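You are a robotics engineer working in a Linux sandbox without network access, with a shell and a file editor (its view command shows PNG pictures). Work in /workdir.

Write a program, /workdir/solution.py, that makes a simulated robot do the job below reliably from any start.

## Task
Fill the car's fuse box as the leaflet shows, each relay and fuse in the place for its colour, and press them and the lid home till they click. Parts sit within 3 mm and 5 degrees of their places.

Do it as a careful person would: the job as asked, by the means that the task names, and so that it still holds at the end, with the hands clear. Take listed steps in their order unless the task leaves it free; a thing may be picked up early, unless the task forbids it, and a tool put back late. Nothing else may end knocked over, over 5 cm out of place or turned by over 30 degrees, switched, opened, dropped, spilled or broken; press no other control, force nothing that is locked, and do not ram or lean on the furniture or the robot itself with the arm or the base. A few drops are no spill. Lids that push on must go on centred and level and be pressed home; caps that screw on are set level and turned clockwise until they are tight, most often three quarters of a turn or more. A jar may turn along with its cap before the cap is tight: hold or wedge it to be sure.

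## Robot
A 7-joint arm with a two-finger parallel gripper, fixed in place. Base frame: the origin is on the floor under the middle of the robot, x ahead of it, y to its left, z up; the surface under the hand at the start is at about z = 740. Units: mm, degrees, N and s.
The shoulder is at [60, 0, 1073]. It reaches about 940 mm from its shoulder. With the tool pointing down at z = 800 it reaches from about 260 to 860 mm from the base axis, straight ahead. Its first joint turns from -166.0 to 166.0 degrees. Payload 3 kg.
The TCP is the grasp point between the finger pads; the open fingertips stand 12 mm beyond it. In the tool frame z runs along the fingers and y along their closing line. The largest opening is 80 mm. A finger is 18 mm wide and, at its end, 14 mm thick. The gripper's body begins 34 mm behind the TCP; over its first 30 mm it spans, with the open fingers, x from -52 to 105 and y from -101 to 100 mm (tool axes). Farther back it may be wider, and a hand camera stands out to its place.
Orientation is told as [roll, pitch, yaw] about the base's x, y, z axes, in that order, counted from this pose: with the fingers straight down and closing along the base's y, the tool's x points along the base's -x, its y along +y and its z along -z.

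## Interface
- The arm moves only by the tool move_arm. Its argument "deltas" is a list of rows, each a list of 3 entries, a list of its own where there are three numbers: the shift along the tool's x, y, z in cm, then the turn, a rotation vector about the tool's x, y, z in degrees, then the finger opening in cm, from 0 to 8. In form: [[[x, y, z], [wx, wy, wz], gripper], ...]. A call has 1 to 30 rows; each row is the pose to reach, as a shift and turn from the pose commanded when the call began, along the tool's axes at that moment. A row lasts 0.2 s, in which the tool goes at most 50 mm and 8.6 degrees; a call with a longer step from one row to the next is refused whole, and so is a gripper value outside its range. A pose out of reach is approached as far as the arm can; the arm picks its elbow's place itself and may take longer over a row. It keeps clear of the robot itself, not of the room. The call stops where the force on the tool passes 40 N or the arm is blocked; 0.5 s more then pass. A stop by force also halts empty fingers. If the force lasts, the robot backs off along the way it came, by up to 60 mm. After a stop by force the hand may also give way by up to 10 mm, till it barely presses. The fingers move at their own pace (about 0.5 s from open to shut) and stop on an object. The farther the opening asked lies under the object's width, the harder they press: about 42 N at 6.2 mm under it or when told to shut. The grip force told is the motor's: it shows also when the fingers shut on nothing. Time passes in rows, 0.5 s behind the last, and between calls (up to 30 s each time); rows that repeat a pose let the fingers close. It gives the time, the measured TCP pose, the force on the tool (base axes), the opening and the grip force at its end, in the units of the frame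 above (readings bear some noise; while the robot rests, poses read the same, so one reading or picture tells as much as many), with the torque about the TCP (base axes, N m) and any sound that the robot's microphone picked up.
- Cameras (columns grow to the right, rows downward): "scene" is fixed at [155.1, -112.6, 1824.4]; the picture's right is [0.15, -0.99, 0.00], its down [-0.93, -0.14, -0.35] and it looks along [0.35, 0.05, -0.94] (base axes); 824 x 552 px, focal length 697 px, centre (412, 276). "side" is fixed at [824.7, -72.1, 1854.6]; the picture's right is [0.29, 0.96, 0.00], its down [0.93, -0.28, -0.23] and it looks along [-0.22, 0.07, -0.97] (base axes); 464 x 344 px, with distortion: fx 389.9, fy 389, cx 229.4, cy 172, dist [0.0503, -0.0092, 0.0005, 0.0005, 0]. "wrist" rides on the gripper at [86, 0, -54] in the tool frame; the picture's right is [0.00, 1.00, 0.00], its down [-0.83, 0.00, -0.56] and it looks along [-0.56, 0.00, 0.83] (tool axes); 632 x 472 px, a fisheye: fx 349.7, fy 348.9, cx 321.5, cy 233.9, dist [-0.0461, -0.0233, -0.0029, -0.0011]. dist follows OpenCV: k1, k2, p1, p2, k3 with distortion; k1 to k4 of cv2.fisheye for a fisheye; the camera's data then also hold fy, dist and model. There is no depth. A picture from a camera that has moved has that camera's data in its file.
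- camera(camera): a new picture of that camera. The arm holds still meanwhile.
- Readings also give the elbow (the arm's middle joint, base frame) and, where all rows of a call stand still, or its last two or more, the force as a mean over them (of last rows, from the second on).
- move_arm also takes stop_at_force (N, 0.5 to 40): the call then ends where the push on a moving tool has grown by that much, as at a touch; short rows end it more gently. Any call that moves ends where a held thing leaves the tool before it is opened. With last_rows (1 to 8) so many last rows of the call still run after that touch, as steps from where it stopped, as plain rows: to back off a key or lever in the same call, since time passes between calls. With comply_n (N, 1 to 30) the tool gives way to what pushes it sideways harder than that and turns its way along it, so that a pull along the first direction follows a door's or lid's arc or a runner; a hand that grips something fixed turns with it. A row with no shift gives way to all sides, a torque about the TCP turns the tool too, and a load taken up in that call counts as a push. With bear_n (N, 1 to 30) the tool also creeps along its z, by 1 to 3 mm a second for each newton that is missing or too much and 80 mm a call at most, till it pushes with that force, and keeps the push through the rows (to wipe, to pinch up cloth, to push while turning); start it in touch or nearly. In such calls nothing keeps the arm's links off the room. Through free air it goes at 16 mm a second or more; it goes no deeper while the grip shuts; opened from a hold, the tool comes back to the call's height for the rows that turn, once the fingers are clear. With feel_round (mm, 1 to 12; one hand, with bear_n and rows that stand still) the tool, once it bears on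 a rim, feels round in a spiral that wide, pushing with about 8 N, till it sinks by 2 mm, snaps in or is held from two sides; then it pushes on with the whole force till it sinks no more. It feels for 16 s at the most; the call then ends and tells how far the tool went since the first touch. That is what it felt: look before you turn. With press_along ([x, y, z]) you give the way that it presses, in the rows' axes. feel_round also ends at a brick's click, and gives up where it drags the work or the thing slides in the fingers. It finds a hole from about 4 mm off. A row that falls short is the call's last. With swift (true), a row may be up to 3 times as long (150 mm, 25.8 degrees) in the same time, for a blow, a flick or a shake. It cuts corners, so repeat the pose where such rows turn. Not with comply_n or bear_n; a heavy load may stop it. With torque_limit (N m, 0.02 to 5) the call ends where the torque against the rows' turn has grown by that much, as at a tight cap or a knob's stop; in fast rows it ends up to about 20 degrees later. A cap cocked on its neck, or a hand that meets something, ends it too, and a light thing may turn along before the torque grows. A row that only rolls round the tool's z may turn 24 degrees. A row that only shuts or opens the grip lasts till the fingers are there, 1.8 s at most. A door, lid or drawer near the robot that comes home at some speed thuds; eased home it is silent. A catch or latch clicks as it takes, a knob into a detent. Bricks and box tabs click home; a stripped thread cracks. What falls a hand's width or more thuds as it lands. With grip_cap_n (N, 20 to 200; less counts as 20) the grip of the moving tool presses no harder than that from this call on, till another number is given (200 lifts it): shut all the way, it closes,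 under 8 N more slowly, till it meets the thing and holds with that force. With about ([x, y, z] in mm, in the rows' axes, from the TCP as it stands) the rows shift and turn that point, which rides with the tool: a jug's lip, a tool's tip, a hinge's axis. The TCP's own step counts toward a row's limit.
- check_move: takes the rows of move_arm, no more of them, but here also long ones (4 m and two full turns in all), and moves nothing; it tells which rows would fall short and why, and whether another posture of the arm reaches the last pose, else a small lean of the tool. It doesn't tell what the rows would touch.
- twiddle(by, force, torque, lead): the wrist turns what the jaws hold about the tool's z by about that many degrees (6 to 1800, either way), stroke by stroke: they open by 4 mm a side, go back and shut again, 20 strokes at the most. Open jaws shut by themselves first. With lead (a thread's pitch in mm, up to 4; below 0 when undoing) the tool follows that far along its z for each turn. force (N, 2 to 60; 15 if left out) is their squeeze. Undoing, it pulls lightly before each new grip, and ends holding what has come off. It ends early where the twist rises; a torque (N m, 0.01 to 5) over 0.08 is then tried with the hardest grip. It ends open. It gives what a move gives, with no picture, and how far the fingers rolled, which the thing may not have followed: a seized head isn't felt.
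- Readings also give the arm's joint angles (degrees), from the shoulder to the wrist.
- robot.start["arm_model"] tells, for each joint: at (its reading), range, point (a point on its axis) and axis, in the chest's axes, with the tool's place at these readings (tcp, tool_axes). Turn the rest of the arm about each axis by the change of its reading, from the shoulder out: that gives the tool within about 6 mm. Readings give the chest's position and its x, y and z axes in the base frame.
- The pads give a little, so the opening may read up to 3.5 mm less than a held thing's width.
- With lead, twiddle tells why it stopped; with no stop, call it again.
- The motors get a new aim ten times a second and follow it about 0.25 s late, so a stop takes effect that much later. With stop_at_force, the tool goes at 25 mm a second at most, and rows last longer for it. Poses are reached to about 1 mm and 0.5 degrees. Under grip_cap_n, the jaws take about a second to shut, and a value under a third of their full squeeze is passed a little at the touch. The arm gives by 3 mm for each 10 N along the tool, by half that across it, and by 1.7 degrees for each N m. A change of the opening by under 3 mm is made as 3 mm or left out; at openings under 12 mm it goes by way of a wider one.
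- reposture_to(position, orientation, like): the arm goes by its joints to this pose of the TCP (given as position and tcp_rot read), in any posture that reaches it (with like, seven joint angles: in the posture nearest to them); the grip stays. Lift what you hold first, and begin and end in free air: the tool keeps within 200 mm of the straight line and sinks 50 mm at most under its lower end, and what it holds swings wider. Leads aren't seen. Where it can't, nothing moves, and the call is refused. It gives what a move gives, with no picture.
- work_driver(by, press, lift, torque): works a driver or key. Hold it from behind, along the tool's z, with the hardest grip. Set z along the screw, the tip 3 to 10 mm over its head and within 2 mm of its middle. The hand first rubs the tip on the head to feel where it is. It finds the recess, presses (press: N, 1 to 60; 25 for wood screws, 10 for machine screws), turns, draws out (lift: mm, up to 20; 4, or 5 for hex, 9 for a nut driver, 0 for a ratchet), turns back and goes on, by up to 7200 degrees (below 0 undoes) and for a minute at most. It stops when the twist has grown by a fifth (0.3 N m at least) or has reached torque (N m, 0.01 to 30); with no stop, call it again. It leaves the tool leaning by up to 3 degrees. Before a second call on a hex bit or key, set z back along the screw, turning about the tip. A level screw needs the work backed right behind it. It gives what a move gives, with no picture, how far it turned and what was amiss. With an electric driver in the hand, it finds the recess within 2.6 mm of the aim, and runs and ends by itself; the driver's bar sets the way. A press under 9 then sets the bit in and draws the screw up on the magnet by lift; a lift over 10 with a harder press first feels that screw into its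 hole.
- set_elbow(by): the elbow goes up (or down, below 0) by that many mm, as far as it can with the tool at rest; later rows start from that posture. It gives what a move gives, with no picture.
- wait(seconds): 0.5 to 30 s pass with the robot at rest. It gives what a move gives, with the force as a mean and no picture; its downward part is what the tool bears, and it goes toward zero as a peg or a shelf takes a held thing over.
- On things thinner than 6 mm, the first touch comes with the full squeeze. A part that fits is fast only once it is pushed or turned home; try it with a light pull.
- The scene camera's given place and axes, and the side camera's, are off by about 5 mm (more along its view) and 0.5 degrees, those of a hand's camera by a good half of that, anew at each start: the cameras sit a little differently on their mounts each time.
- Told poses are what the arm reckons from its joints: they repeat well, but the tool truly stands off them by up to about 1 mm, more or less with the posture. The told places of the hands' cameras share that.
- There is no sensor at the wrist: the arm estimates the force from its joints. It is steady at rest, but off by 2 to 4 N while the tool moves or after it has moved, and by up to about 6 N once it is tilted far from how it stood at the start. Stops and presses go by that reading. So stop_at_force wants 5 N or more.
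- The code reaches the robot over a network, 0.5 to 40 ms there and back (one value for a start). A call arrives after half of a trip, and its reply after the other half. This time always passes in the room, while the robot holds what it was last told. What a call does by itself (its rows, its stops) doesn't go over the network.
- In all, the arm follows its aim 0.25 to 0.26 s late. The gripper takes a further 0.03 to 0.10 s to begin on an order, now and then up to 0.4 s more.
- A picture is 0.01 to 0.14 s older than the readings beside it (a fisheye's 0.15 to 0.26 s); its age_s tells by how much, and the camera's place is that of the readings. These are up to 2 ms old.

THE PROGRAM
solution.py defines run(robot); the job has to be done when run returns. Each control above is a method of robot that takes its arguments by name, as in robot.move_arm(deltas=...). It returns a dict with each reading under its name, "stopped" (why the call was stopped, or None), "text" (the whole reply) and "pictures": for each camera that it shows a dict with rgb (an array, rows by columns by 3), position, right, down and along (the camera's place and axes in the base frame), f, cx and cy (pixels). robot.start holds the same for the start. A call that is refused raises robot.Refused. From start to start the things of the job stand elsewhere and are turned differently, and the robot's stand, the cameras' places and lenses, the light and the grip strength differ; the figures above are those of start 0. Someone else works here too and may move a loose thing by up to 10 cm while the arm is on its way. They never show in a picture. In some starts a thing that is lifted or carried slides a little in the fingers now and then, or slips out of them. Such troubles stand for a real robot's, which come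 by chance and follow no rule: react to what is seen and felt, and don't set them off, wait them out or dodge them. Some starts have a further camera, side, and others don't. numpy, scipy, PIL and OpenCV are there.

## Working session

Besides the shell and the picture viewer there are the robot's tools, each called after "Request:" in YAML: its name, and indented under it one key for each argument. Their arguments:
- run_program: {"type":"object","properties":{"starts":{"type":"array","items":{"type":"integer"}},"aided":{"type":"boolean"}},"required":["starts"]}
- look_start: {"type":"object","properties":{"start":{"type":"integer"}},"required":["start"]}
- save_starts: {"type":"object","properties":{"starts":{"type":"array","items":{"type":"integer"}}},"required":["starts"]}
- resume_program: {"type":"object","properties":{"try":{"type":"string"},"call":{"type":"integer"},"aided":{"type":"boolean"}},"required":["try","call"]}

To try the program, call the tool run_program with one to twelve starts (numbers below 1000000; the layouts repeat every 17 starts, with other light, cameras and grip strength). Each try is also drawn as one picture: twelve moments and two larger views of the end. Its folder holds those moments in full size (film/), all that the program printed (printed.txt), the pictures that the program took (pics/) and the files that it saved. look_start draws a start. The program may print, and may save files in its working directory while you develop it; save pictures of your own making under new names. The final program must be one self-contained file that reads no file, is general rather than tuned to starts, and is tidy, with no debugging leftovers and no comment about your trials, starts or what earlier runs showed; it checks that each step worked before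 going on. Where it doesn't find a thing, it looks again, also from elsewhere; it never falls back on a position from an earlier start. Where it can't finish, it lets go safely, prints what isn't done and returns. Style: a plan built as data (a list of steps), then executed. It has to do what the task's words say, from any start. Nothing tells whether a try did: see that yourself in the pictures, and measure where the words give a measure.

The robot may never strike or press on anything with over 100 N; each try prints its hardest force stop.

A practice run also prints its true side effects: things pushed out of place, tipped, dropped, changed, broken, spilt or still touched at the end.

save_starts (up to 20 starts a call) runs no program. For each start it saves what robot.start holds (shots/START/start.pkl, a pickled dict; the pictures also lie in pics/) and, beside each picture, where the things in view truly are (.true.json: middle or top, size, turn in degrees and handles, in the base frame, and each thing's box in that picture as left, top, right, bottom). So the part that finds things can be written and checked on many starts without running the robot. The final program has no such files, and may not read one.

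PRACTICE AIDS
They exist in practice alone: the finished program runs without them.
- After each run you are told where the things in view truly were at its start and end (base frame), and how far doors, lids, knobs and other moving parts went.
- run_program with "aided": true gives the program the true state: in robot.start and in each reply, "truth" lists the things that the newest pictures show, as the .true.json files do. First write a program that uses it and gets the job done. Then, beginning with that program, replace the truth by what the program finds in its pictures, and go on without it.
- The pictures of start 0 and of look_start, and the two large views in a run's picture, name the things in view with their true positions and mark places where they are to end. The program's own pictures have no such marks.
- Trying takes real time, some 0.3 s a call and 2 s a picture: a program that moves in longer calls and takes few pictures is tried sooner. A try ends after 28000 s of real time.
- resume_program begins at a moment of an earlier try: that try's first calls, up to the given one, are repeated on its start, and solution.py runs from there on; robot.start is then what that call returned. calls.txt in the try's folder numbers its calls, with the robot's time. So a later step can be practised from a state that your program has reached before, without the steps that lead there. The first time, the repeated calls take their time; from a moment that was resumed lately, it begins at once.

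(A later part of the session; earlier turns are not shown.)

View /workdir/v/m0.png

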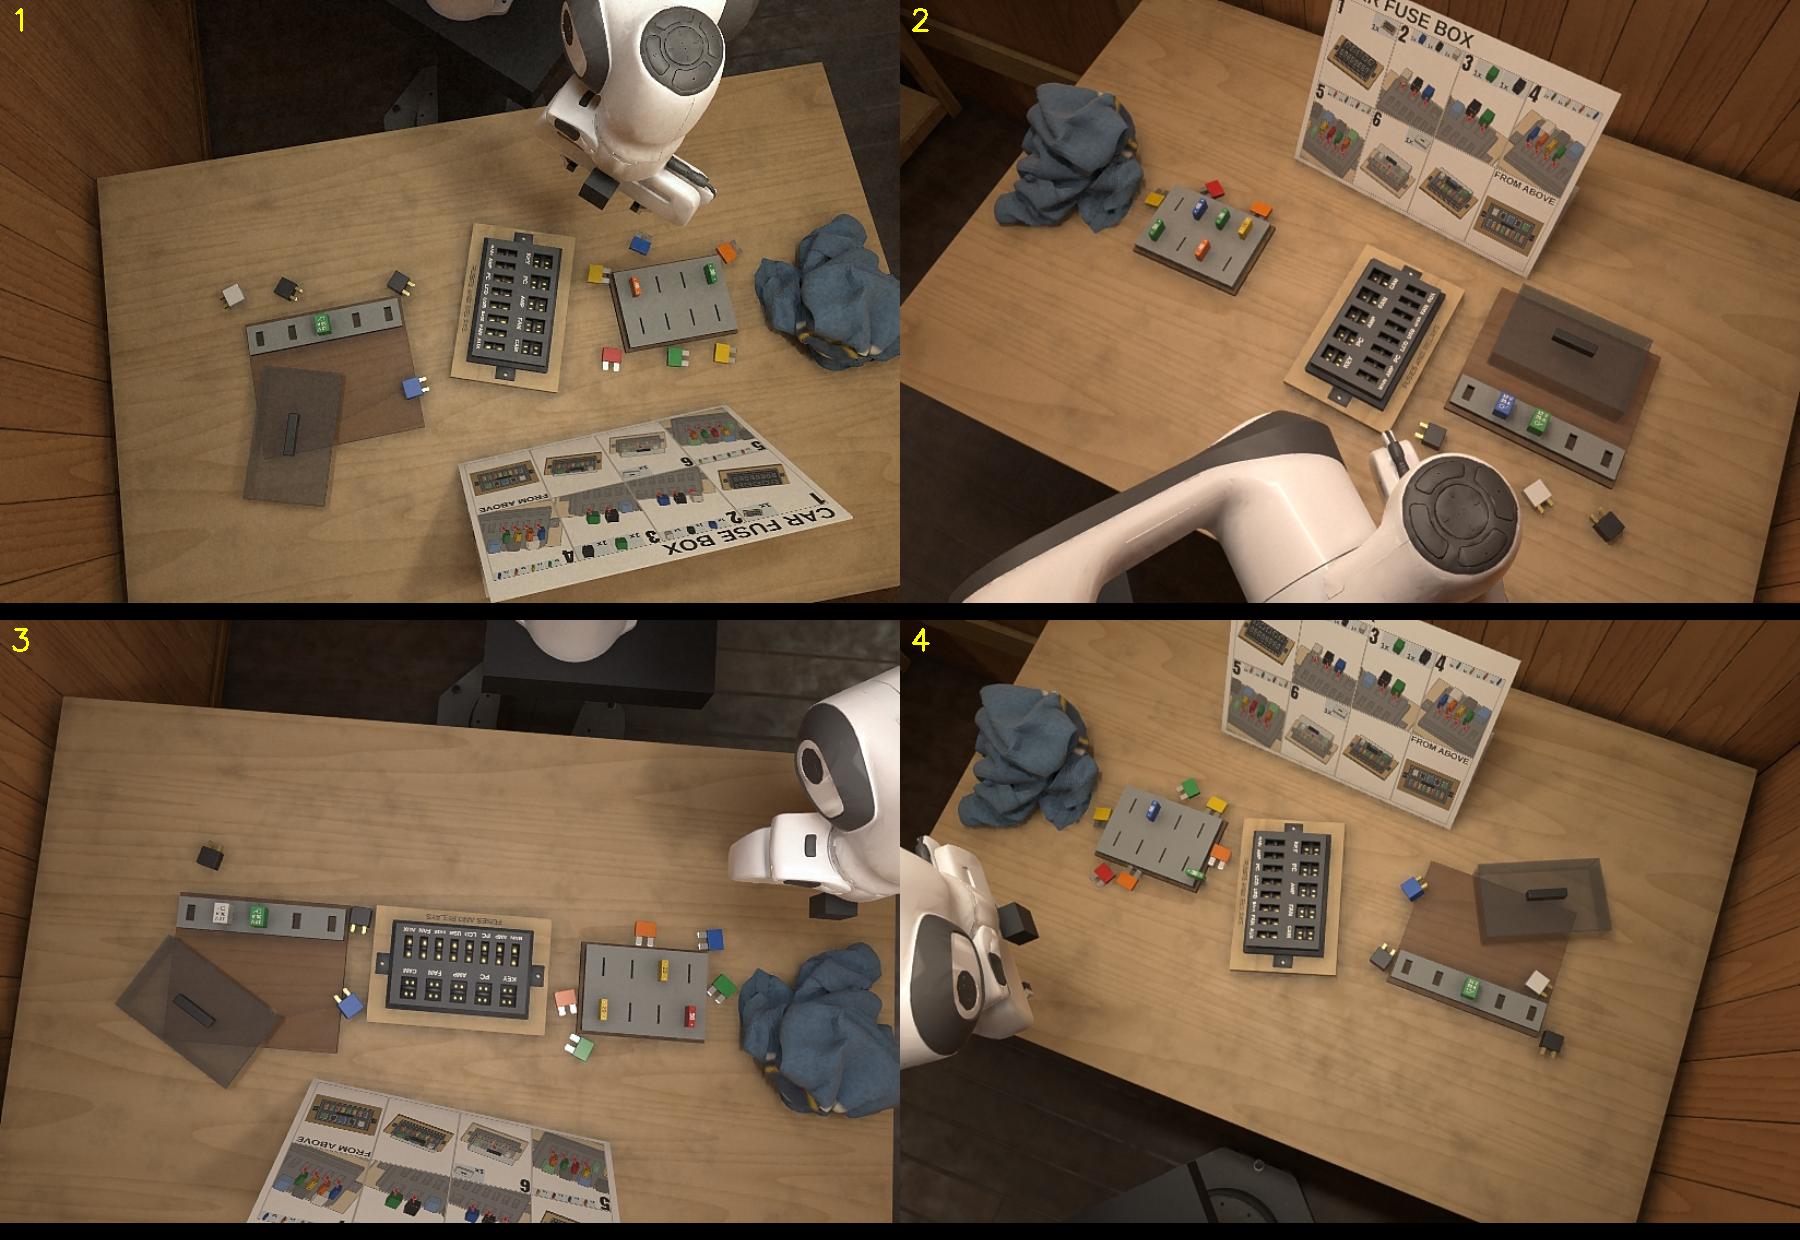

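View /workdir/v/m4.png

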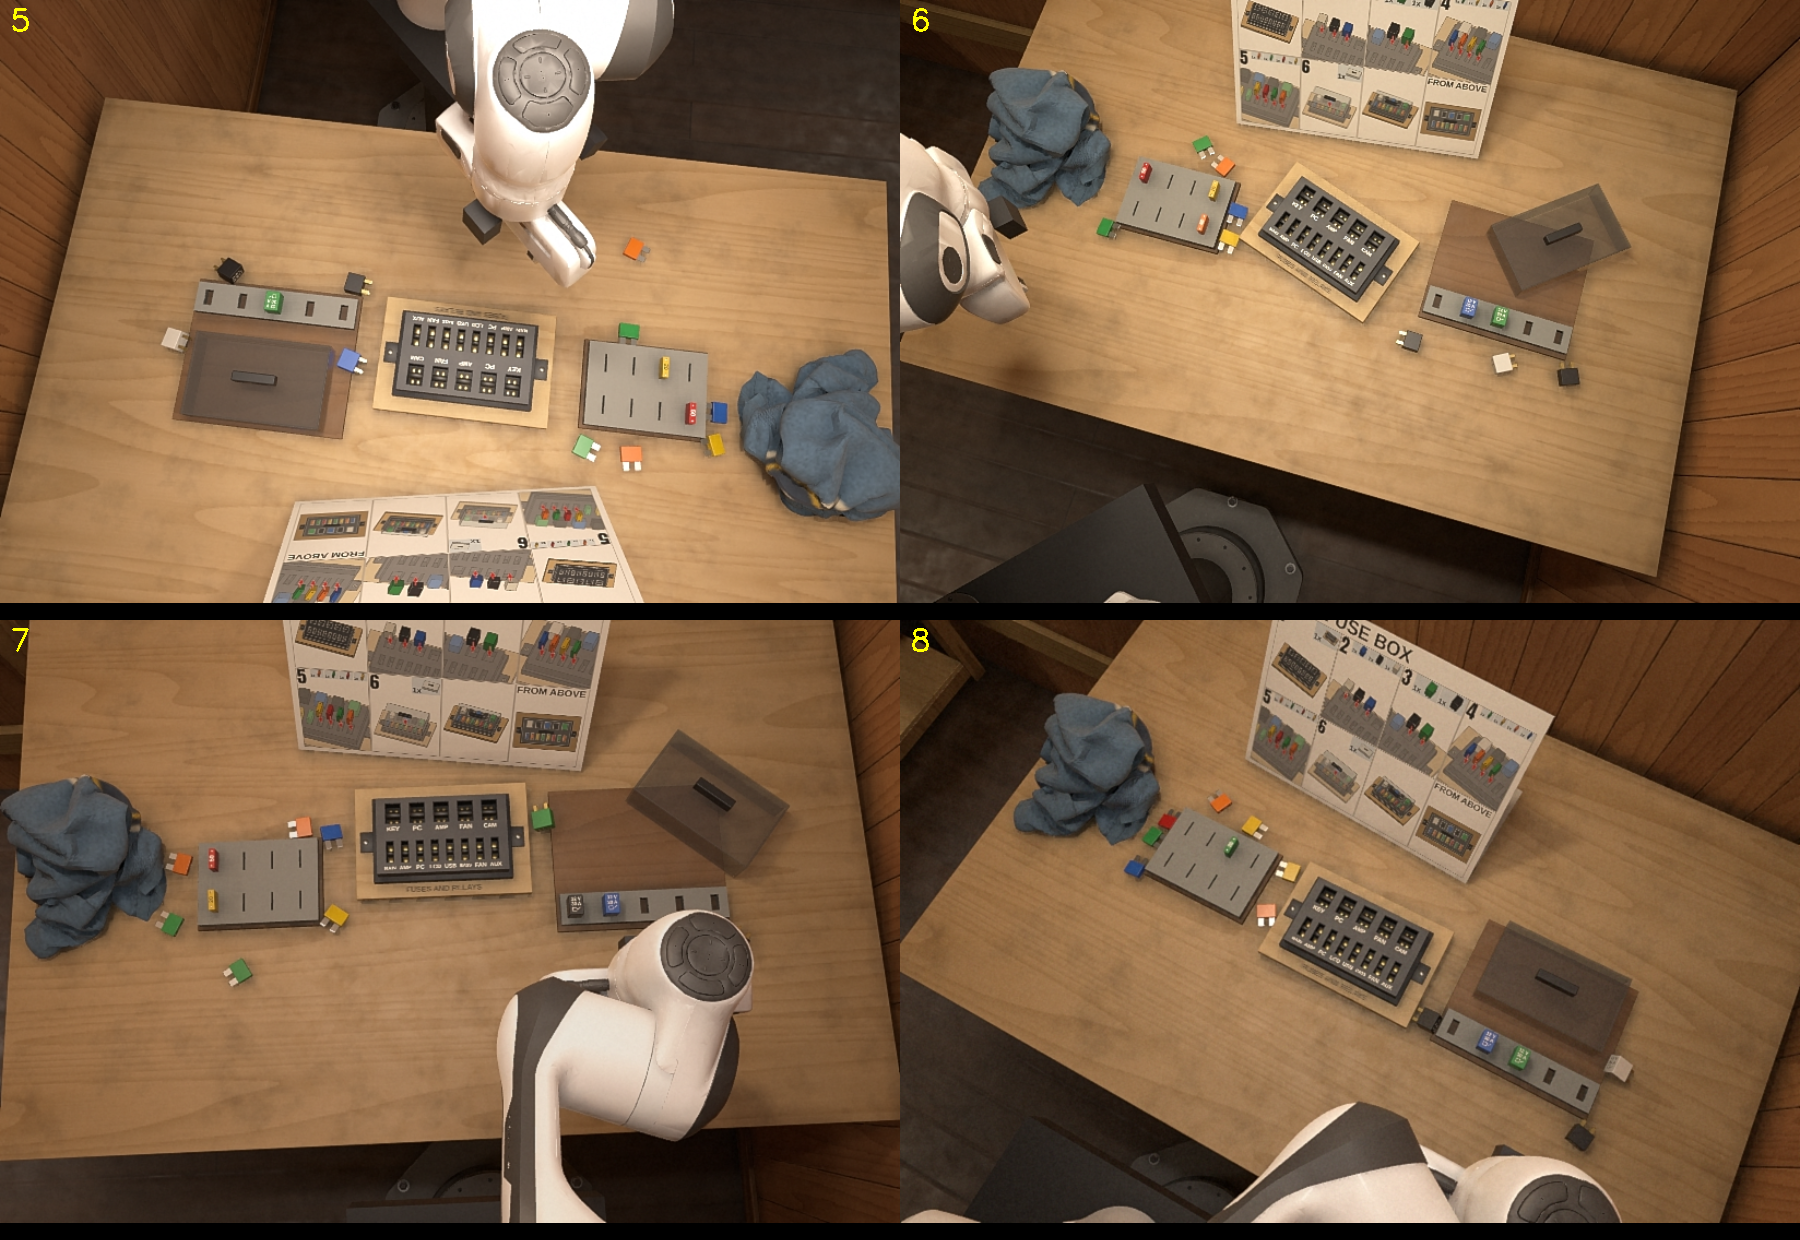

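View /workdir/v/m8.png

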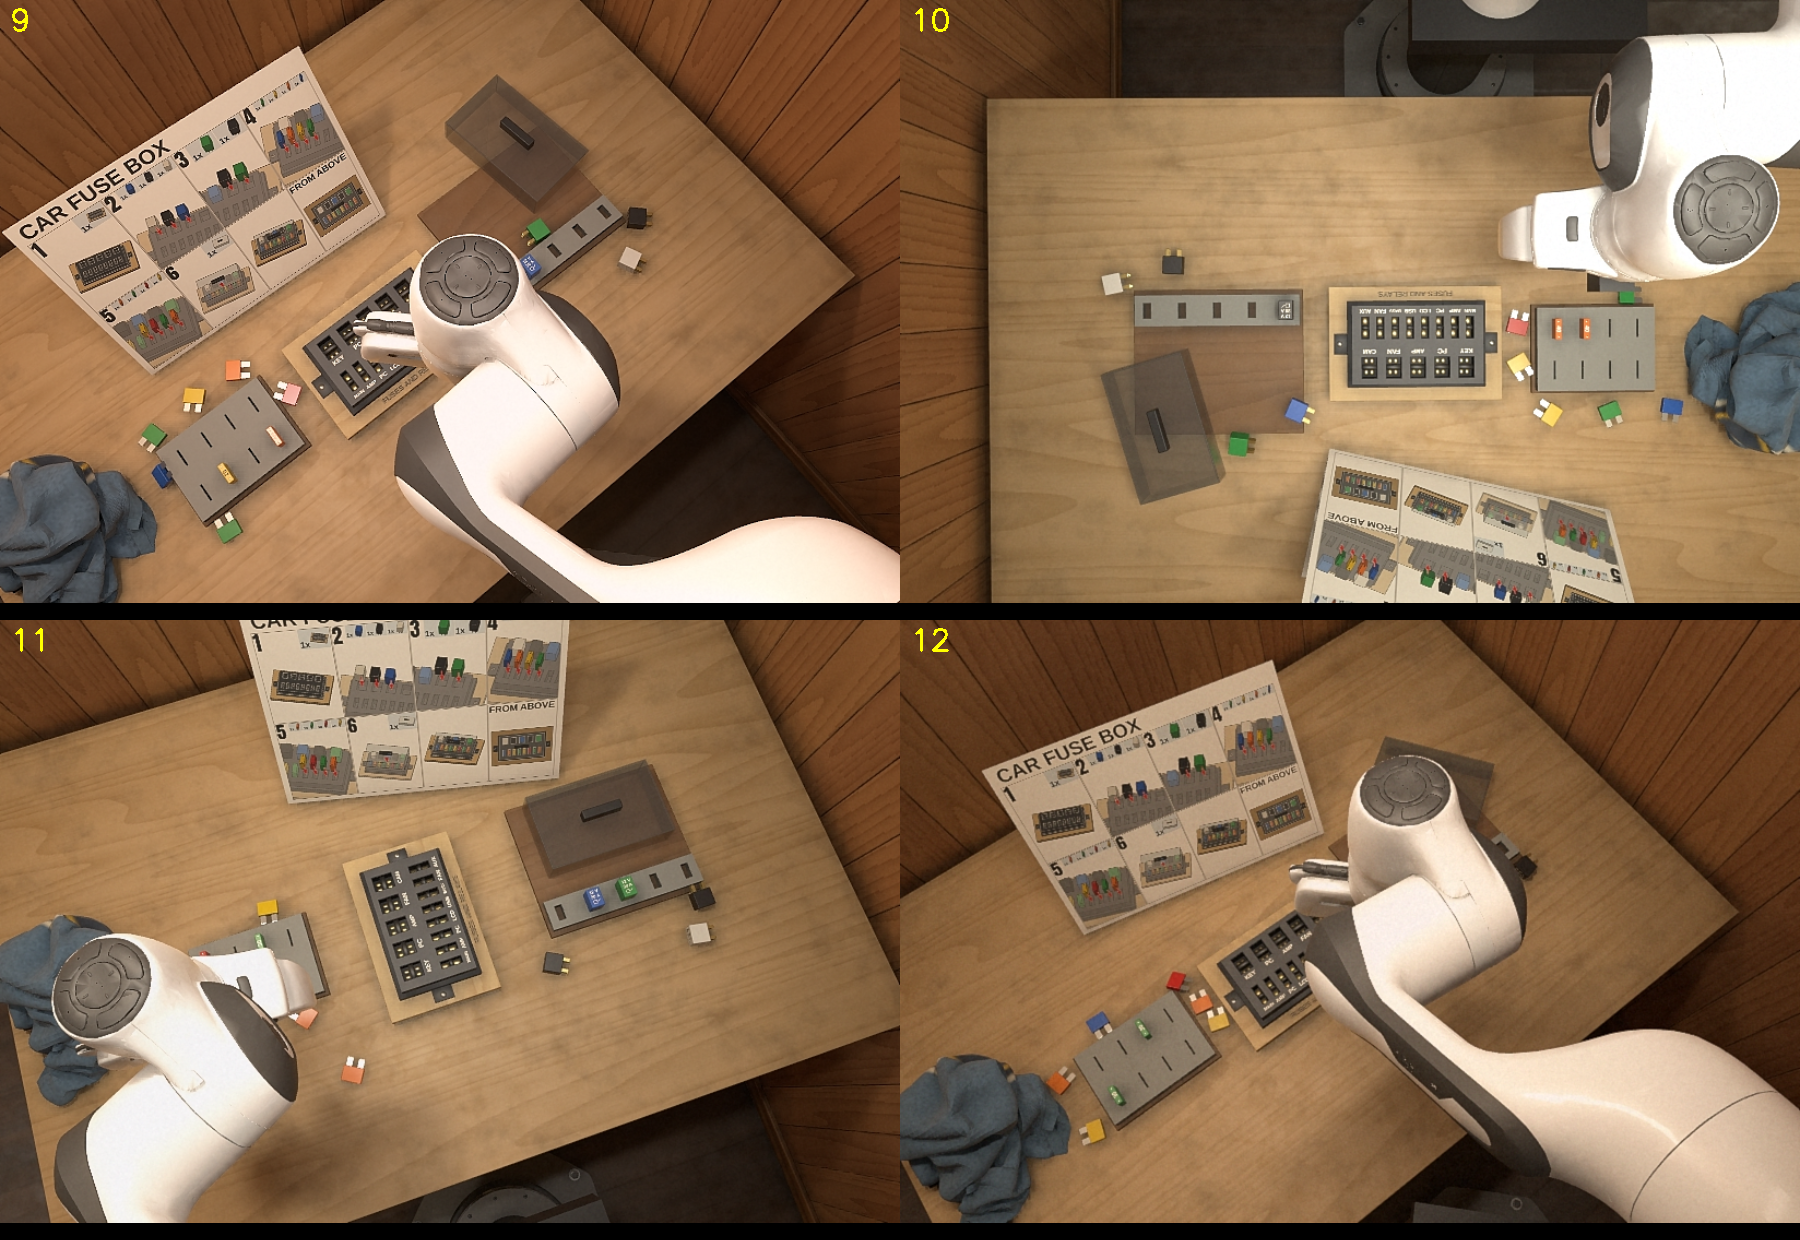

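View /workdir/v/m12.png

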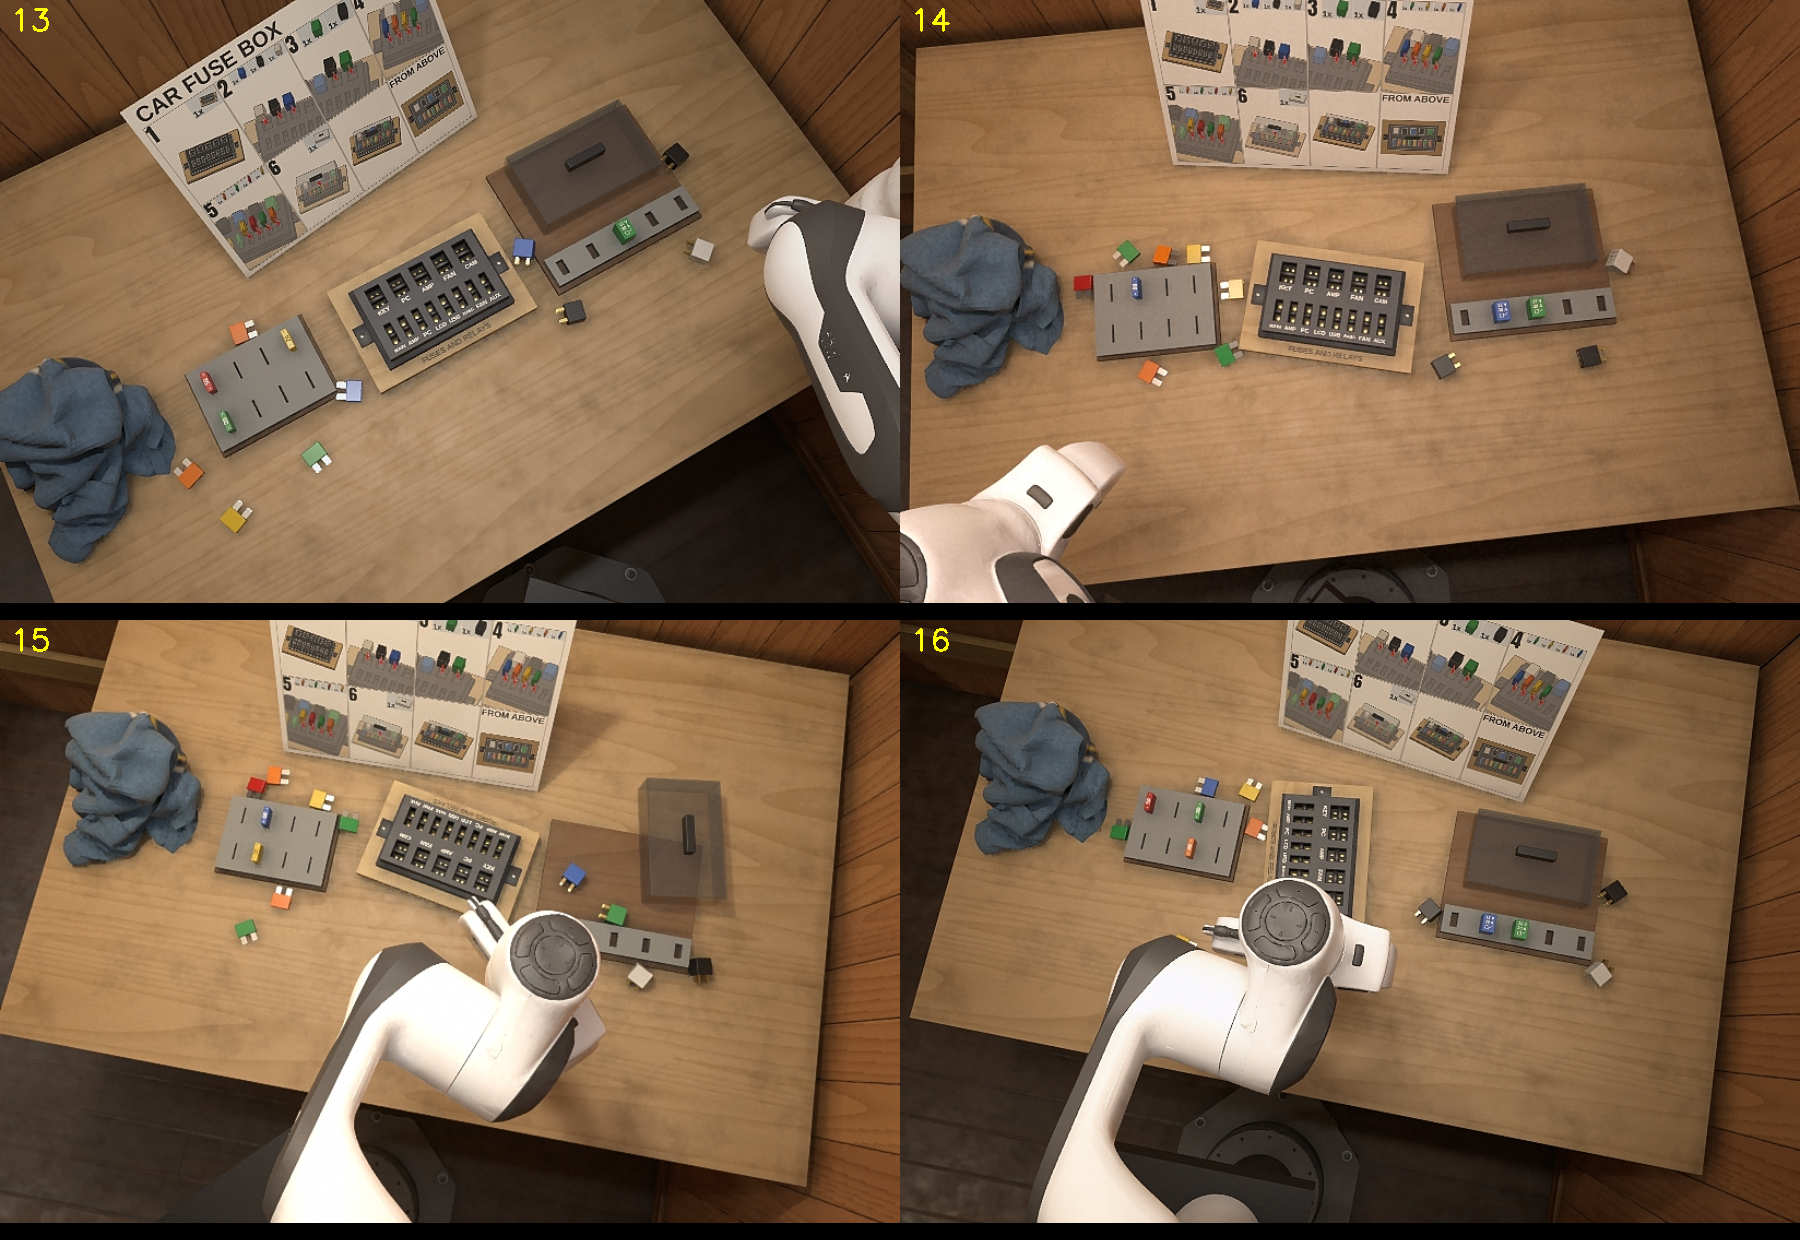

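```bash
cd /workdir; sed -n '120,400p' v/all_truth.txt | sed 's/\.0//g; s/\[9, 29, 34\]//; s/\[20, 28, 37\]//'
```

```text
--- 7 [403.2, -127.1, 1014.7] [0, 0, 0.1] [-0.1, 0, 1073.1] [('scene', (552, 824, 3), 758.3), ('wrist', (472, 632, 3), 349.7), ('side', (344, 464, 3), 440.8)]
   black relay [502, -344, 750]  -40 90 [740, 760]
   black relay [555, -115, 768]  -90 0 [750, 787]
   blue fuse [680, 226, 748]  -78 90 [740, 757]
   blue relay [555, -165, 768]  -90 0 [750, 787]
   clear lid [699, -315, 777] [191, 117, 65] -130 4 [740, 815]
   fuse box [665, 66, 765] [250, 165, 50] -90 0 [740, 790]
   green fuse [487, 364, 744]  121 90 [740, 749]
   green fuse [564, 462, 744]  62 90 [740, 749]
   green relay [695, -81, 755]  94 90 [740, 769]
   orange fuse [651, 450, 744]  75 90 [740, 749]
   orange fuse [696, 273, 744]  97 90 [740, 749]
   red fuse [645, 390, 767]  -90 0 [750, 785]
   relay stand [630, -215, 750] [245, 210, 21] -90 0 [740, 761]
   white relay [479, -285, 750]  -42 90 [740, 760]
   yellow fuse [557, 225, 750]  -49 106 [740, 760]
   yellow fuse [586, 390, 767]  -87 0 [750, 785]
--- 8 [344, -341.8, 1084.3] [0, 0, 0] [0.2, 0.1, 1073.1] [('scene', (552, 824, 3), 657.2), ('wrist', (472, 632, 3), 349.7), ('side', (344, 464, 3), 457.1)]
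   black relay [505, -488, 750]  -13 90 [740, 760]
   black relay [549, -225, 752]  86 68 [736, 768]
   blue fuse [556, 285, 748]  91 90 [740, 757]
   blue relay [555, -315, 768]  -90 0 [750, 787]
   clear lid [670, -365, 780] [191, 117, 65] -90 0 [748, 813]
   fuse box [605, -80, 765] [250, 165, 50] -90 0 [740, 790]
   green fuse [610, 285, 747]  85 97 [740, 753]
   green fuse [645, 160, 767]  -90 0 [750, 785]
   green relay [555, -365, 768]  -90 0 [750, 787]
   orange fuse [581, 64, 744]  -155 90 [740, 749]
   orange fuse [716, 231, 744]  67 90 [740, 749]
   red fuse [649, 282, 749]  90 90 [740, 758]
   relay stand [630, -365, 750] [245, 210, 21] -90 0 [740, 761]
   white relay [612, -504, 752]  -94 66 [736, 769]
   yellow fuse [660, 71, 744]  -4 90 [740, 749]
   yellow fuse [701, 154, 744]  -95 90 [740, 749]
--- 9 [402.4, 386.3, 1061.9] [0, 0, 0] [0.1, -0.1, 1073] [('scene', (552, 824, 3), 700.2), ('wrist', (472, 632, 3), 349.7), ('side', (344, 464, 3), 438.7)]
   black relay [524, 314, 750]  -36 90 [740, 760]
   black relay [721, 148, 750]  -89 90 [740, 760]
   blue fuse [262, 792, 755]  135 133 [740, 770]
   blue relay [615, 311, 768]  -45 0 [750, 787]
   clear lid [815, 350, 780] [191, 117, 65] -127 0 [748, 813]
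   fuse box [484, 513, 765] [250, 165, 50] -45 0 [740, 790]
   green fuse [202, 691, 744]  32 90 [740, 749]
   green fuse [309, 823, 744]  151 90 [740, 749]
   green relay [675, 307, 758]  37 90 [748, 768]
   orange fuse [329, 640, 767]  -45 0 [750, 785]
   orange fuse [420, 719, 744]  -80 90 [740, 749]
   red fuse [395, 641, 747]  -100 99 [740, 754]
   relay stand [704, 329, 750] [245, 210, 21] -45 0 [740, 761]
   white relay [650, 156, 750]  -111 90 [740, 760]
   yellow fuse [272, 697, 767]  -45 0 [750, 785]
   yellow fuse [369, 774, 744]  -177 90 [740, 749]
--- 10 [483.4, 12.9, 1094.2] [0, 0, 0] [-0, 0.1, 1073.1] [('scene', (552, 824, 3), 712.5), ('wrist', (472, 632, 3), 349.7), ('side', (344, 464, 3), 413.1)]
   black relay [484, -479, 750]  178 90 [740, 760]
   black relay [555, -315, 768]  -90 0 [750, 787]
   blue fuse [708, 246, 744]  -9 90 [740, 749]
   blue relay [702, -297, 758]  73 90 [748, 768]
   clear lid [718, -490, 779] [191, 117, 65] 16 4 [740, 817]
   fuse box [605, -130, 765] [250, 165, 50] -90 0 [740, 790]
   fuse stand [615, 130, 751] [180, 130, 23] -90 0 [740, 763]
   green fuse [537, 185, 749]  178 90 [740, 757]
   green fuse [713, 157, 744]  -158 90 [740, 749]
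   green relay [749, -381, 754]  0 87 [739, 769]
   orange fuse [585, 70, 767]  -90 0 [750, 785]
   orange fuse [585, 110, 767]  -90 0 [750, 785]
   red fuse [576, 22, 744]  144 90 [740, 749]
   white relay [515, -560, 750]  102 90 [740, 760]
   yellow fuse [642, 24, 747]  -151 99 [740, 754]
   yellow fuse [708, 64, 744]  -123 90 [740, 749]
--- 11 [500.5, 215.9, 1041.1] [-0.1, 0, 0.1] [0.1, 0.1, 1072.9] [('scene', (552, 824, 3), 672.3), ('wrist', (472, 632, 3), 349.7), ('side', (344, 464, 3), 398.1)]
   black relay [486, -185, 750]  -118 90 [740, 760]
   black relay [514, -423, 752]  -180 95 [740, 763]
   blue fuse [484, 368, 744]  -92 90 [740, 749]
   blue relay [555, -265, 768]  -90 0 [750, 787]
   clear lid [670, -315, 780] [191, 117, 65] -90 0 [748, 813]
   fuse box [605, -15, 765] [250, 165, 50] 0 0 [740, 790]
   fuse stand [615, 230, 751] [180, 130, 23] -90 0 [740, 763]
   green fuse [585, 290, 767]  -90 0 [750, 785]
   green fuse [645, 210, 767]  -90 0 [750, 785]
   green relay [555, -315, 768]  -90 0 [750, 787]
   orange fuse [436, 139, 744]  -31 90 [740, 749]
   orange fuse [534, 186, 747]  -139 98 [740, 754]
   red fuse [645, 290, 767]  -90 0 [750, 785]
   white relay [460, -402, 750]  -100 90 [740, 760]
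   yellow fuse [626, 341, 744]  118 90 [740, 749]
   yellow fuse [696, 193, 747]  -8 97 [740, 753]
--- 12 [438.9, 299.7, 1082.4] [0.1, -0.1, 0] [-0, 0, 1073] [('scene', (552, 824, 3), 680.4), ('wrist', (472, 632, 3), 349.7), ('side', (344, 464, 3), 425.7)]
   black relay [580, 276, 768]  -45 0 [750, 787]
   black relay [698, 93, 754]  -123 90 [740, 768]
   blue fuse [345, 716, 744]  159 90 [740, 749]
   blue relay [615, 366, 753]  135 74 [737, 770]
   clear lid [817, 266, 778] [191, 117, 65] 80 4 [740, 816]
   fuse box [484, 442, 765] [250, 165, 50] -45 0 [740, 790]
   green fuse [244, 654, 767]  -45 0 [750, 785]
   green fuse [343, 640, 767]  -45 0 [750, 785]
   green relay [651, 205, 768]  -45 0 [750, 787]
   orange fuse [258, 751, 744]  39 90 [740, 749]
   orange fuse [403, 573, 744]  35 90 [740, 749]
   red fuse [428, 610, 749]  -5 90 [740, 758]
   relay stand [704, 258, 750] [245, 210, 21] -45 0 [740, 761]
   white relay [658, 124, 750]  108 90 [740, 760]
   yellow fuse [191, 687, 744]  133 90 [740, 749]
   yellow fuse [380, 541, 744]  29 90 [740, 749]
--- 13 [549.3, 23, 1050.1] [0, 0, -0.1] [-0.1, -0, 1073] [('scene', (552, 824, 3), 734.8), ('wrist', (472, 632, 3), 349.7), ('side', (344, 464, 3), 460.4)]
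   black relay [520, 249, 750]  120 90 [740, 760]
   black relay [793, 158, 752]  -36 95 [740, 763]
   blue fuse [330, 516, 747]  105 98 [740, 754]
   blue relay [588, 334, 754]  135 79 [738, 771]
   clear lid [732, 286, 780] [191, 117, 65] -45 0 [748, 813]
   fuse box [484, 442, 765] [250, 165, 50] -45 0 [740, 790]
   green fuse [232, 530, 744]  -124 90 [740, 749]
   green fuse [244, 654, 767]  -45 0 [750, 785]
   green relay [651, 205, 768]  -45 0 [750, 787]
   orange fuse [167, 691, 744]  65 90 [740, 749]
   orange fuse [371, 684, 744]  58 90 [740, 749]
   red fuse [286, 696, 767]  -45 0 [750, 785]
   relay stand [704, 258, 750] [245, 210, 21] -45 0 [740, 761]
   white relay [661, 95, 750]  83 90 [740, 760]
   yellow fuse [132, 609, 744]  -23 90 [740, 749]
   yellow fuse [371, 612, 767]  -45 0 [750, 785]
--- 14 [418.1, -53.9, 1070.3] [0, -0.2, 0] [-0.1, 0, 1073.2] [('scene', (552, 824, 3), 671.4), ('wrist', (472, 632, 3), 349.7), ('side', (344, 464, 3), 373.1)]
   black relay [63, -618, 750]  -129 90 [740, 760]
   black relay [219, -475, 750]  168 90 [740, 760]
   blue fuse [633, -279, 767]  -135 0 [750, 785]
   blue relay [205, -580, 768]  -135 0 [750, 787]
   clear lid [251, -697, 780] [191, 117, 65] -135 0 [748, 813]
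   fuse box [401, -439, 765] [250, 165, 50] -149 0 [740, 790]
   fuse stand [597, -272, 751] [180, 130, 23] -135 0 [740, 763]
   green fuse [474, -292, 749]  154 90 [740, 758]
   green fuse [692, -307, 744]  83 90 [740, 749]
   green relay [170, -615, 768]  -135 0 [750, 787]
   orange fuse [541, -200, 744]  129 90 [740, 749]
   orange fuse [641, -343, 748]  -61 90 [740, 757]
   red fuse [704, -231, 748]  45 89 [740, 757]
   white relay [109, -758, 752]  -168 68 [736, 768]
   yellow fuse [533, -365, 744]  -57 90 [740, 749]
   yellow fuse [607, -375, 744]  -137 90 [740, 749]
--- 15 [483.3, 184.6, 1016.3] [0, 0, 0] [0.1, -0.3, 1073.1] [('scene', (552, 824, 3), 650.6), ('wrist', (472, 632, 3), 349.7), ('side', (344, 464, 3), 420.2)]
   black relay [556, 229, 750]  -170 90 [740, 760]
   black relay [769, 55, 754]  -33 90 [740, 768]
   blue fuse [350, 633, 767]  -45 0 [750, 785]
   blue relay [691, 285, 758]  -111 90 [748, 768]
   clear lid [864, 234, 778] [191, 117, 65] 54 3 [740, 817]
   fuse box [556, 429, 765] [250, 165, 50] 125 0 [740, 790]
   green fuse [225, 503, 744]  -103 90 [740, 749]
   green fuse [455, 564, 749]  -43 90 [740, 757]
   green relay [708, 203, 758]  -158 90 [748, 768]
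   orange fuse [300, 519, 744]  -145 90 [740, 749]
   orange fuse [402, 694, 744]  -175 90 [740, 749]
   red fuse [360, 695, 749]  -39 85 [739, 758]
   relay stand [739, 223, 750] [245, 210, 21] -45 0 [740, 761]
   white relay [683, 101, 752]  -162 67 [736, 768]
   yellow fuse [308, 590, 767]  -45 0 [750, 785]
   yellow fuse [438, 619, 744]  -51 90 [740, 749]
--- 16 [479.9, -73.8, 1024.4] [0, 0, 0] [-0, 0, 1073.1] [('scene', (552, 824, 3), 639.7), ('wrist', (472, 632, 3), 349.7), ('side', (344, 464, 3), 455.9)]
   black relay [609, -223, 753]  90 81 [738, 769]
   black relay [694, -504, 751]  -46 95 [740, 763]
   blue fuse [747, 167, 744]  12 90 [740, 749]
   blue relay [605, -315, 768]  -90 0 [750, 787]
   clear lid [720, -365, 780] [191, 117, 65] -90 0 [748, 813]
   fuse box [661, -35, 765] [250, 165, 50] -173 0 [740, 790]
   fuse stand [665, 180, 751] [180, 130, 23] -90 0 [740, 763]
   green fuse [651, 285, 748]  89 90 [740, 757]
   green fuse [695, 160, 767]  -90 0 [750, 785]
   green relay [605, -365, 768]  -90 0 [750, 787]
   orange fuse [635, 160, 767]  -90 0 [750, 785]
   orange fuse [692, 69, 745]  -102 79 [738, 753]
   red fuse [695, 240, 767]  -90 0 [750, 785]
   white relay [569, -503, 754]  -130 90 [740, 767]
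   yellow fuse [484, 144, 744]  -101 90 [740, 749]
   yellow fuse [757, 94, 744]  -53 90 [740, 749]
```

Request:
look_start:
  start: 3

```text
t: 0.0
position: [490.5, 238.4, 1014.2]
tcp_rot: [0.0, 0.0, 0.0]
wrist_force: [0.0, 0.0, 0.0]
wrist_torque: [0.0, 0.0, 0.0]
grip_width: 80.0
grasp_force: 0.1
joint angles: [28.8, -5.5, 0.1, 133.9, 0.0, 51.6, 28.9]
elbow: [105.1, 25.0, 1394.8]
chest position: [0.0, -0.2, 1073.0]
chest axes: [[1.0, 0.0004, 0.0], [-0.0004, 1.0, 0.0], [0.0, 0.0, 1.0]]
pictures: runs/002_start3/pics/000_scene.png, runs/002_start3/pics/000_wrist.png, runs/002_start3/pics/000_side.png
```

```bash
cd /workdir; cat > solution.py <<'EOF'
import numpy as np, cv2, pickle, os, sys, time
from scipy.spatial.transform import Rotation as Rot
R0=np.diag([-1.,1,-1])
def rot_of(rpy): return Rot.from_euler('xyz',rpy,degrees=True).as_matrix()@R0
class A:
    def __init__(s,r):
        s.r=r; s.p=np.array(r.start['position']); s.R=rot_of(r.start['tcp_rot']); s.g=8; s.n=0
    def go(s,p,R=None,g=None,step=40,**kw):
        p=np.array(p,float); R=s.R if R is None else R; g=s.g if g is None else g
        d=s.R.T@(p-s.p); w=Rot.from_matrix(s.R.T@R).as_rotvec(degrees=True)
        n=int(max(1,np.ceil(np.linalg.norm(d)/step),np.ceil(np.linalg.norm(w)/8)))
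        rows=[[list(d*(i/n)/10),list(w*i/n),g] for i in range(1,n+1)]
        t=time.time()
        o=s.r.move_arm(deltas=rows,**kw); s.p=p; s.R=R; s.g=g
        print(p,o['text'],list(o.keys()),list(o.get('pictures',{}).keys()),time.time()-t)
        return o
    def cam(s,name='wrist'):
        t=time.time()
        o=s.r.camera(camera=name); print(o['text'],time.time()-t)
        pickle.dump(o,open(f'c{s.n}.pkl','wb')); s.n+=1
        return o
def tilt(a,yaw=0): return Rot.from_euler('z',yaw,degrees=True).as_matrix()@Rot.from_euler('y',a,degrees=True).as_matrix()@R0
def run(robot):
    print(os.getcwd(),os.listdir('.'),sys.version,dir(robot))
    print(os.path.exists('/workdir/shots'))
    a=A(robot)
    a.go([600,20,1000],tilt(-25)); a.cam()
    a.go([700,0,960],tilt(-35)); a.cam()
    a.go([720,-80,900],tilt(-35)); a.cam()
    a.go([620,20,900],tilt(0)); a.cam()
    a.go([600,20,860],tilt(30)); a.cam()
    a.go([620,20,830],tilt(0)); a.cam()
    a.go([620,20,900],tilt(0))
    a.go([470,173,860],tilt(0)); 
    a.go([470,173,790],tilt(0)); a.cam()
    a.go([470,173,900],tilt(0))
    a.go([500,-350,900],tilt(0))
    a.go([500,-350,790],tilt(0)); a.cam()
    a.go([500,-350,900],tilt(0))
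    a.go([710,-335,880],tilt(0)); a.cam()
    a.cam('scene')
EOF
```

```text
(no output)
```

Request:
run_program:
  starts: [0]
  aided: true

```text
start 0: the program ran to its end; ended at 23 s after 24 calls; force stops 0; side effects: none; picture: runs/003_start0/film.png
truly, at the start (base frame, mm): fuse box middle [605.0, 20.0, 765.0], turned -90.0 degrees; blue fuse middle [695.0, 279.0, 748.0], turned -3.0 degrees; orange fuse middle [456.0, 261.0, 744.0], turned -33.0 degrees; yellow fuse middle [645.0, 220.0, 767.0], turned -90.0 degrees; green fuse middle [524.0, 241.0, 744.0], turned -141.0 degrees; yellow fuse middle [585.0, 300.0, 767.0], turned -90.0 degrees; red fuse middle [645.0, 340.0, 767.0], turned -90.0 degrees; green fuse middle [695.0, 383.0, 744.0], turned 170.0 degrees; orange fuse middle [459.0, 173.0, 744.0], turned 27.0 degrees; white relay middle [489.0, -332.0, 750.0], turned -16.0 degrees; black relay middle [555.0, -165.0, 768.0], turned -90.0 degrees; blue relay middle [733.0, -133.0, 756.0], turned 68.0 degrees; black relay middle [498.0, -380.0, 750.0], turned 162.0 degrees; green relay middle [555.0, -265.0, 768.0], turned -90.0 degrees; clear lid middle [713.0, -335.0, 777.0], turned -127.0 degrees; fuse stand middle [615.0, 280.0, 751.0], turned -90.0 degrees
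truly, at the end (base frame, mm): fuse box middle [605.0, 20.0, 765.0], turned -90.0 degrees; blue fuse middle [695.0, 279.0, 748.0], turned -3.0 degrees; orange fuse middle [456.0, 261.0, 744.0], turned -33.0 degrees; yellow fuse middle [645.0, 220.0, 767.0], turned -90.0 degrees; green fuse middle [524.0, 241.0, 744.0], turned -141.0 degrees; yellow fuse middle [585.0, 300.0, 767.0], turned -90.0 degrees; red fuse middle [645.0, 340.0, 767.0], turned -90.0 degrees; green fuse middle [695.0, 383.0, 744.0], turned 170.0 degrees; orange fuse middle [459.0, 173.0, 744.0], turned 27.0 degrees; white relay middle [489.0, -332.0, 750.0], turned -16.0 degrees; black relay middle [555.0, -165.0, 768.0], turned -90.0 degrees; blue relay middle [733.0, -133.0, 756.0], turned 68.0 degrees; black relay middle [498.0, -380.0, 750.0], turned 162.0 degrees; green relay middle [555.0, -265.0, 768.0], turned -90.0 degrees; clear lid middle [713.0, -335.0, 777.0], turned -127.0 degrees; relay stand middle [630.0, -265.0, 750.0], turned -90.0 degrees
.0, 1072.9]
chest axes: [[1.0, -0.0001, 0.0], [0.0001, 1.0, -0.0001], [0.0, 0.0001, 1.0]] ['stopped', 'text', 't', 'position', 'tcp_rot', 'wrist_force', 'wrist_torque', 'grip_width', 'grasp_force', 'joint angles', 'elbow', "joints allow a turn about the tool's z of", 'chest position', 'chest axes', 'truth', 'pictures'] [] 0.7225902080535889
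[ 500. -350.  790.] t: 19.6
position: [499.5, -350.4, 789.9]
tcp_rot: [0.1, 0.1, -0.1]
wrist_force: [1.1, 0.6, 1.9]
wrist_torque: [-0.09, -0.03, -0.01]
grip_width: 80.0
grasp_force: 0.1
joint angles: [-13.3, 33.2, -23.5, 122.4, 26.5, 29.4, -56.6]
elbow: [281.9, -85.9, 1296.2]
joints allow a turn about the tool's z of: [200.0, -210.0]
chest position: [-0.1, -0.2, 1072.9]
chest axes: [[1.0, 0.0, 0.0], [0.0, 1.0, 0.0001], [0.0, -0.0001, 1.0]] ['stopped', 'text', 't', 'position', 'tcp_rot', 'wrist_force', 'wrist_torque', 'grip_width', 'grasp_force', 'joint angles', 'elbow', "joints allow a turn about the tool's z of", 'chest position', 'chest axes', 'truth', 'pictures'] [] 0.40483641624450684
taken 0.5344009399414062
[ 500. -350.  900.] t: 20.7
position: [499.7, -349.5, 900.0]
tcp_rot: [0.0, 0.0, 0.0]
wrist_force: [-1.3, 0.8, 0.2]
wrist_torque: [-0.04, -0.29, -0.07]
grip_width: 80.0
grasp_force: 0.0
joint angles: [-7.4, 19.1, -31.3, 124.2, 15.3, 40.3, -49.0]
elbow: [222.8, -64.0, 1348.9]
joints allow a turn about the tool's z of: [190.0, -170.0]
chest position: [-0.0, -0.1, 1072.9]
chest axes: [[1.0, 0.0, -0.0001], [0.0, 1.0, 0.0], [0.0001, 0.0, 1.0]] ['stopped', 'text', 't', 'position', 'tcp_rot', 'wrist_force', 'wrist_torque', 'grip_width', 'grasp_force', 'joint angles', 'elbow', "joints allow a turn about the tool's z of", 'chest position', 'chest axes', 'truth', 'pictures'] [] 0.2915353775024414
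[ 710. -335.  880.] t: 22.5
position: [710.1, -335.1, 880.1]
tcp_rot: [0.1, 0.3, -0.1]
wrist_force: [0.4, 1.5, 0.9]
wrist_torque: [-0.04, -0.12, 0.02]
grip_width: 80.0
grasp_force: 0.1
joint angles: [-9.6, 47.8, -24.0, 79.2, 20.8, 57.6, -37.7]
elbow: [335.2, -80.2, 1229.1]
joints allow a turn about the tool's z of: [170.0, -190.0]
chest position: [-0.1, -0.1, 1072.9]
chest axes: [[1.0, 0.0, 0.0], [0.0, 1.0, 0.0], [0.0, 0.0, 1.0]] ['stopped', 'text', 't', 'position', 'tcp_rot', 'wrist_force', 'wrist_torque', 'grip_width', 'grasp_force', 'joint angles', 'elbow', "joints allow a turn about the tool's z of", 'chest position', 'chest axes', 'truth', 'pictures'] [] 0.41358256340026855
taken 0.5583865642547607
taken 0.4853508472442627
```

```bash
cd /workdir; ls -R runs/003_start0; head -c 3000 runs/003_start0/printed.txt; cat runs/003_start0/calls.txt | cut -c1-200 | head; grep -n "^position\|^\[" runs/003_start0/printed.txt
```

```text
runs/003_start0:
c0.pkl
c1.pkl
c2.pkl
c3.pkl
c4.pkl
c5.pkl
c6.pkl
c7.pkl
c8.pkl
c9.pkl
calls.txt
film
film.png
pics
printed.txt
solution.py

runs/003_start0/film:
00_0s.png
01_0s.png
02_5s.png
03_5s.png
04_10s.png
05_10s.png
06_18s.png
07_18s.png
08_23s.png
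09_23s.png
10_23s.png
11_23s.png

runs/003_start0/pics:
000_scene.json
000_scene.png
000_side.json
000_side.png
000_wrist.json
000_wrist.png
002_wrist.json
002_wrist.png
004_wrist.json
004_wrist.png
007_wrist.json
007_wrist.png
009_wrist.json
009_wrist.png
011_wrist.json
011_wrist.png
014_wrist.json
014_wrist.png
018_wrist.json
018_wrist.png
023_wrist.json
023_wrist.png
026_wrist.json
026_wrist.png
027_scene.json
027_scene.png
/workdir/runs/003_start0 ['.link', 'solution.py', 'printed.txt', 'pics'] 3.13.15 (main, Aug  5 2026, 12:25:43) [GCC 15.3.0] ['Refused', '__class__', '__delattr__', '__dict__', '__dir__', '__doc__', '__eq__', '__firstlineno__', '__format__', '__ge__', '__getattr__', '__getattribute__', '__getstate__', '__gt__', '__hash__', '__init__', '__init_subclass__', '__le__', '__lt__', '__module__', '__ne__', '__new__', '__reduce__', '__reduce_ex__', '__repr__', '__setattr__', '__sizeof__', '__static_attributes__', '__str__', '__subclasshook__', '__weakref__', '_answer', '_n', 'start']
True
[ 600.   20. 1000.] t: 2.2
position: [599.6, 19.6, 1000.3]
tcp_rot: [0.1, -24.9, 0.2]
wrist_force: [-0.8, 0.3, 1.5]
wrist_torque: [-0.05, -0.29, -0.04]
grip_width: 80.0
grasp_force: 0.0
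joint angles: [19.9, -3.5, -18.3, 143.5, -5.8, 15.1, 6.4]
elbow: [124.0, -4.2, 1392.9]
joints allow a turn about the tool's z of: [110.0, -220.0]
chest position: [-0.1, -0.1, 1072.9]
chest axes: [[1.0, 0.0, 0.0], [0.0, 1.0, 0.0], [0.0, 0.0, 1.0]] ['stopped', 'text', 't', 'position', 'tcp_rot', 'wrist_force', 'wrist_torque', 'grip_width', 'grasp_force', 'joint angles', 'elbow', "joints allow a turn about the tool's z of", 'chest position', 'chest axes', 'truth', 'pictures'] [] 0.5953719615936279
taken 0.9009420871734619
[700.   0. 960.] t: 3.4
position: [700.6, -0.8, 960.1]
tcp_rot: [0.1, -34.8, 0.1]
wrist_force: [0.3, 0.6, 1.2]
wrist_torque: [-0.21, -0.21, -0.19]
grip_width: 80.0
grasp_force: 0.1
joint angles: [8.1, 16.5, -5.6, 129.2, 18.5, -0.5, -15.4]
elbow: [228.1, 16.0, 1353.0]
joints allow a turn about the tool's z of: [170.0, -260.0]
chest position: [-0.1, -0.2, 1072.9]
chest axes: [[1.0, 0.0, 0.0], [0.0, 1.0, 0.0001], [0.0, -0.0001, 1.0]] ['stopped', 'text', 't', 'position', 'tcp_rot', 'wrist_force', 'wrist_torque', 'grip_width', 'grasp_force', 'joint angles', 'elbow', "joints allow a turn about the tool's z of", 'chest position', 'chest axes', 'truth', 'pictures'] [] 0.33340907096862793
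taken 0.6017823219299316
[720. -80. 900.] t: 5.3
position: [720.3, -78.7, 900.1]
tcp_rot: [0.1, -34.9, 0.1]
wrist_force: [-1.1, 0.8, 1.9]
wrist_torque: [-0.08, -0.38, -0.1]
grip_width: 80.0
grasp_force: 0.0
joint angles: [-16.6, 27.6, 12.9, 123.2, 20.3, -5.2, -27.8]
elbow: [274.0, -45.1, 1316.0]
joints allow a turn about the tool's z of: [190.0, -260.0]
chest position: [-0.1, -0.1, 1072.9]
chest axes: [[1.0, 0.0, 0.0], [0.0, 1.0, 0.0], [0.0, 0.0, 1.0]] ['stopped', 'text', 't', 'position', 'tcp_rot', 'wrist_force', 'wrist_torque', 'grip_width', 'grasp_force', 'joint angles', 'elbow', "joints allow a turn about the tool's z of", 'chest position', 'chest axes', 'truth', 'pictures'] [] 0.46576857566833496
taken 0.5947778224945068
[620.  20. 900.] t: 7.6
position: [620.3, 19.8, 899.3]
tcp_rot: [-0.2, 0.1, 0.2]
wrist_force: [0.5, 1.8, 1.0]
wrist_torque: [-0.21, -0.09, -0.08]
grip_width: 80.0
grasp_force: 0.0
joint angles: [14.3, 16.7, -12.3, 124.8, 5.2, 39.2, -1.8]
elbow: [227.0, 24.0, 1352.9]
joints allo1 2.2 s move_arm
2 2.2 s camera
3 3.4 s move_arm
4 3.4 s camera
5 5.3 s move_arm
6 5.3 s camera
7 7.6 s move_arm
8 7.6 s camera
9 8.9 s move_arm
10 9.0 s camera
3:[ 600.   20. 1000.] t: 2.2
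4:position: [599.6, 19.6, 1000.3]
16:[700.   0. 960.] t: 3.4
17:position: [700.6, -0.8, 960.1]
29:[720. -80. 900.] t: 5.3
30:position: [720.3, -78.7, 900.1]
42:[620.  20. 900.] t: 7.6
43:position: [620.3, 19.8, 899.3]
55:[600.  20. 860.] t: 8.9
56:position: [601.2, 19.6, 861.1]
68:[620.  20. 830.] t: 10.3
69:position: [620.5, 19.2, 830.5]
81:[620.  20. 900.] t: 11.3
82:position: [619.4, 19.0, 900.1]
93:[470. 173. 860.] t: 13.0
94:position: [470.0, 172.8, 860.1]
105:[470. 173. 790.] t: 13.9
106:position: [470.3, 172.2, 789.5]
118:[470. 173. 900.] t: 15.1
119:position: [469.8, 172.9, 899.2]
130:[ 500. -350.  900.] t: 18.4
131:position: [499.8, -350.3, 900.0]
142:[ 500. -350.  790.] t: 19.6
143:position: [499.5, -350.4, 789.9]
155:[ 500. -350.  900.] t: 20.7
156:position: [499.7, -349.5, 900.0]
167:[ 710. -335.  880.] t: 22.5
168:position: [710.1, -335.1, 880.1]
```

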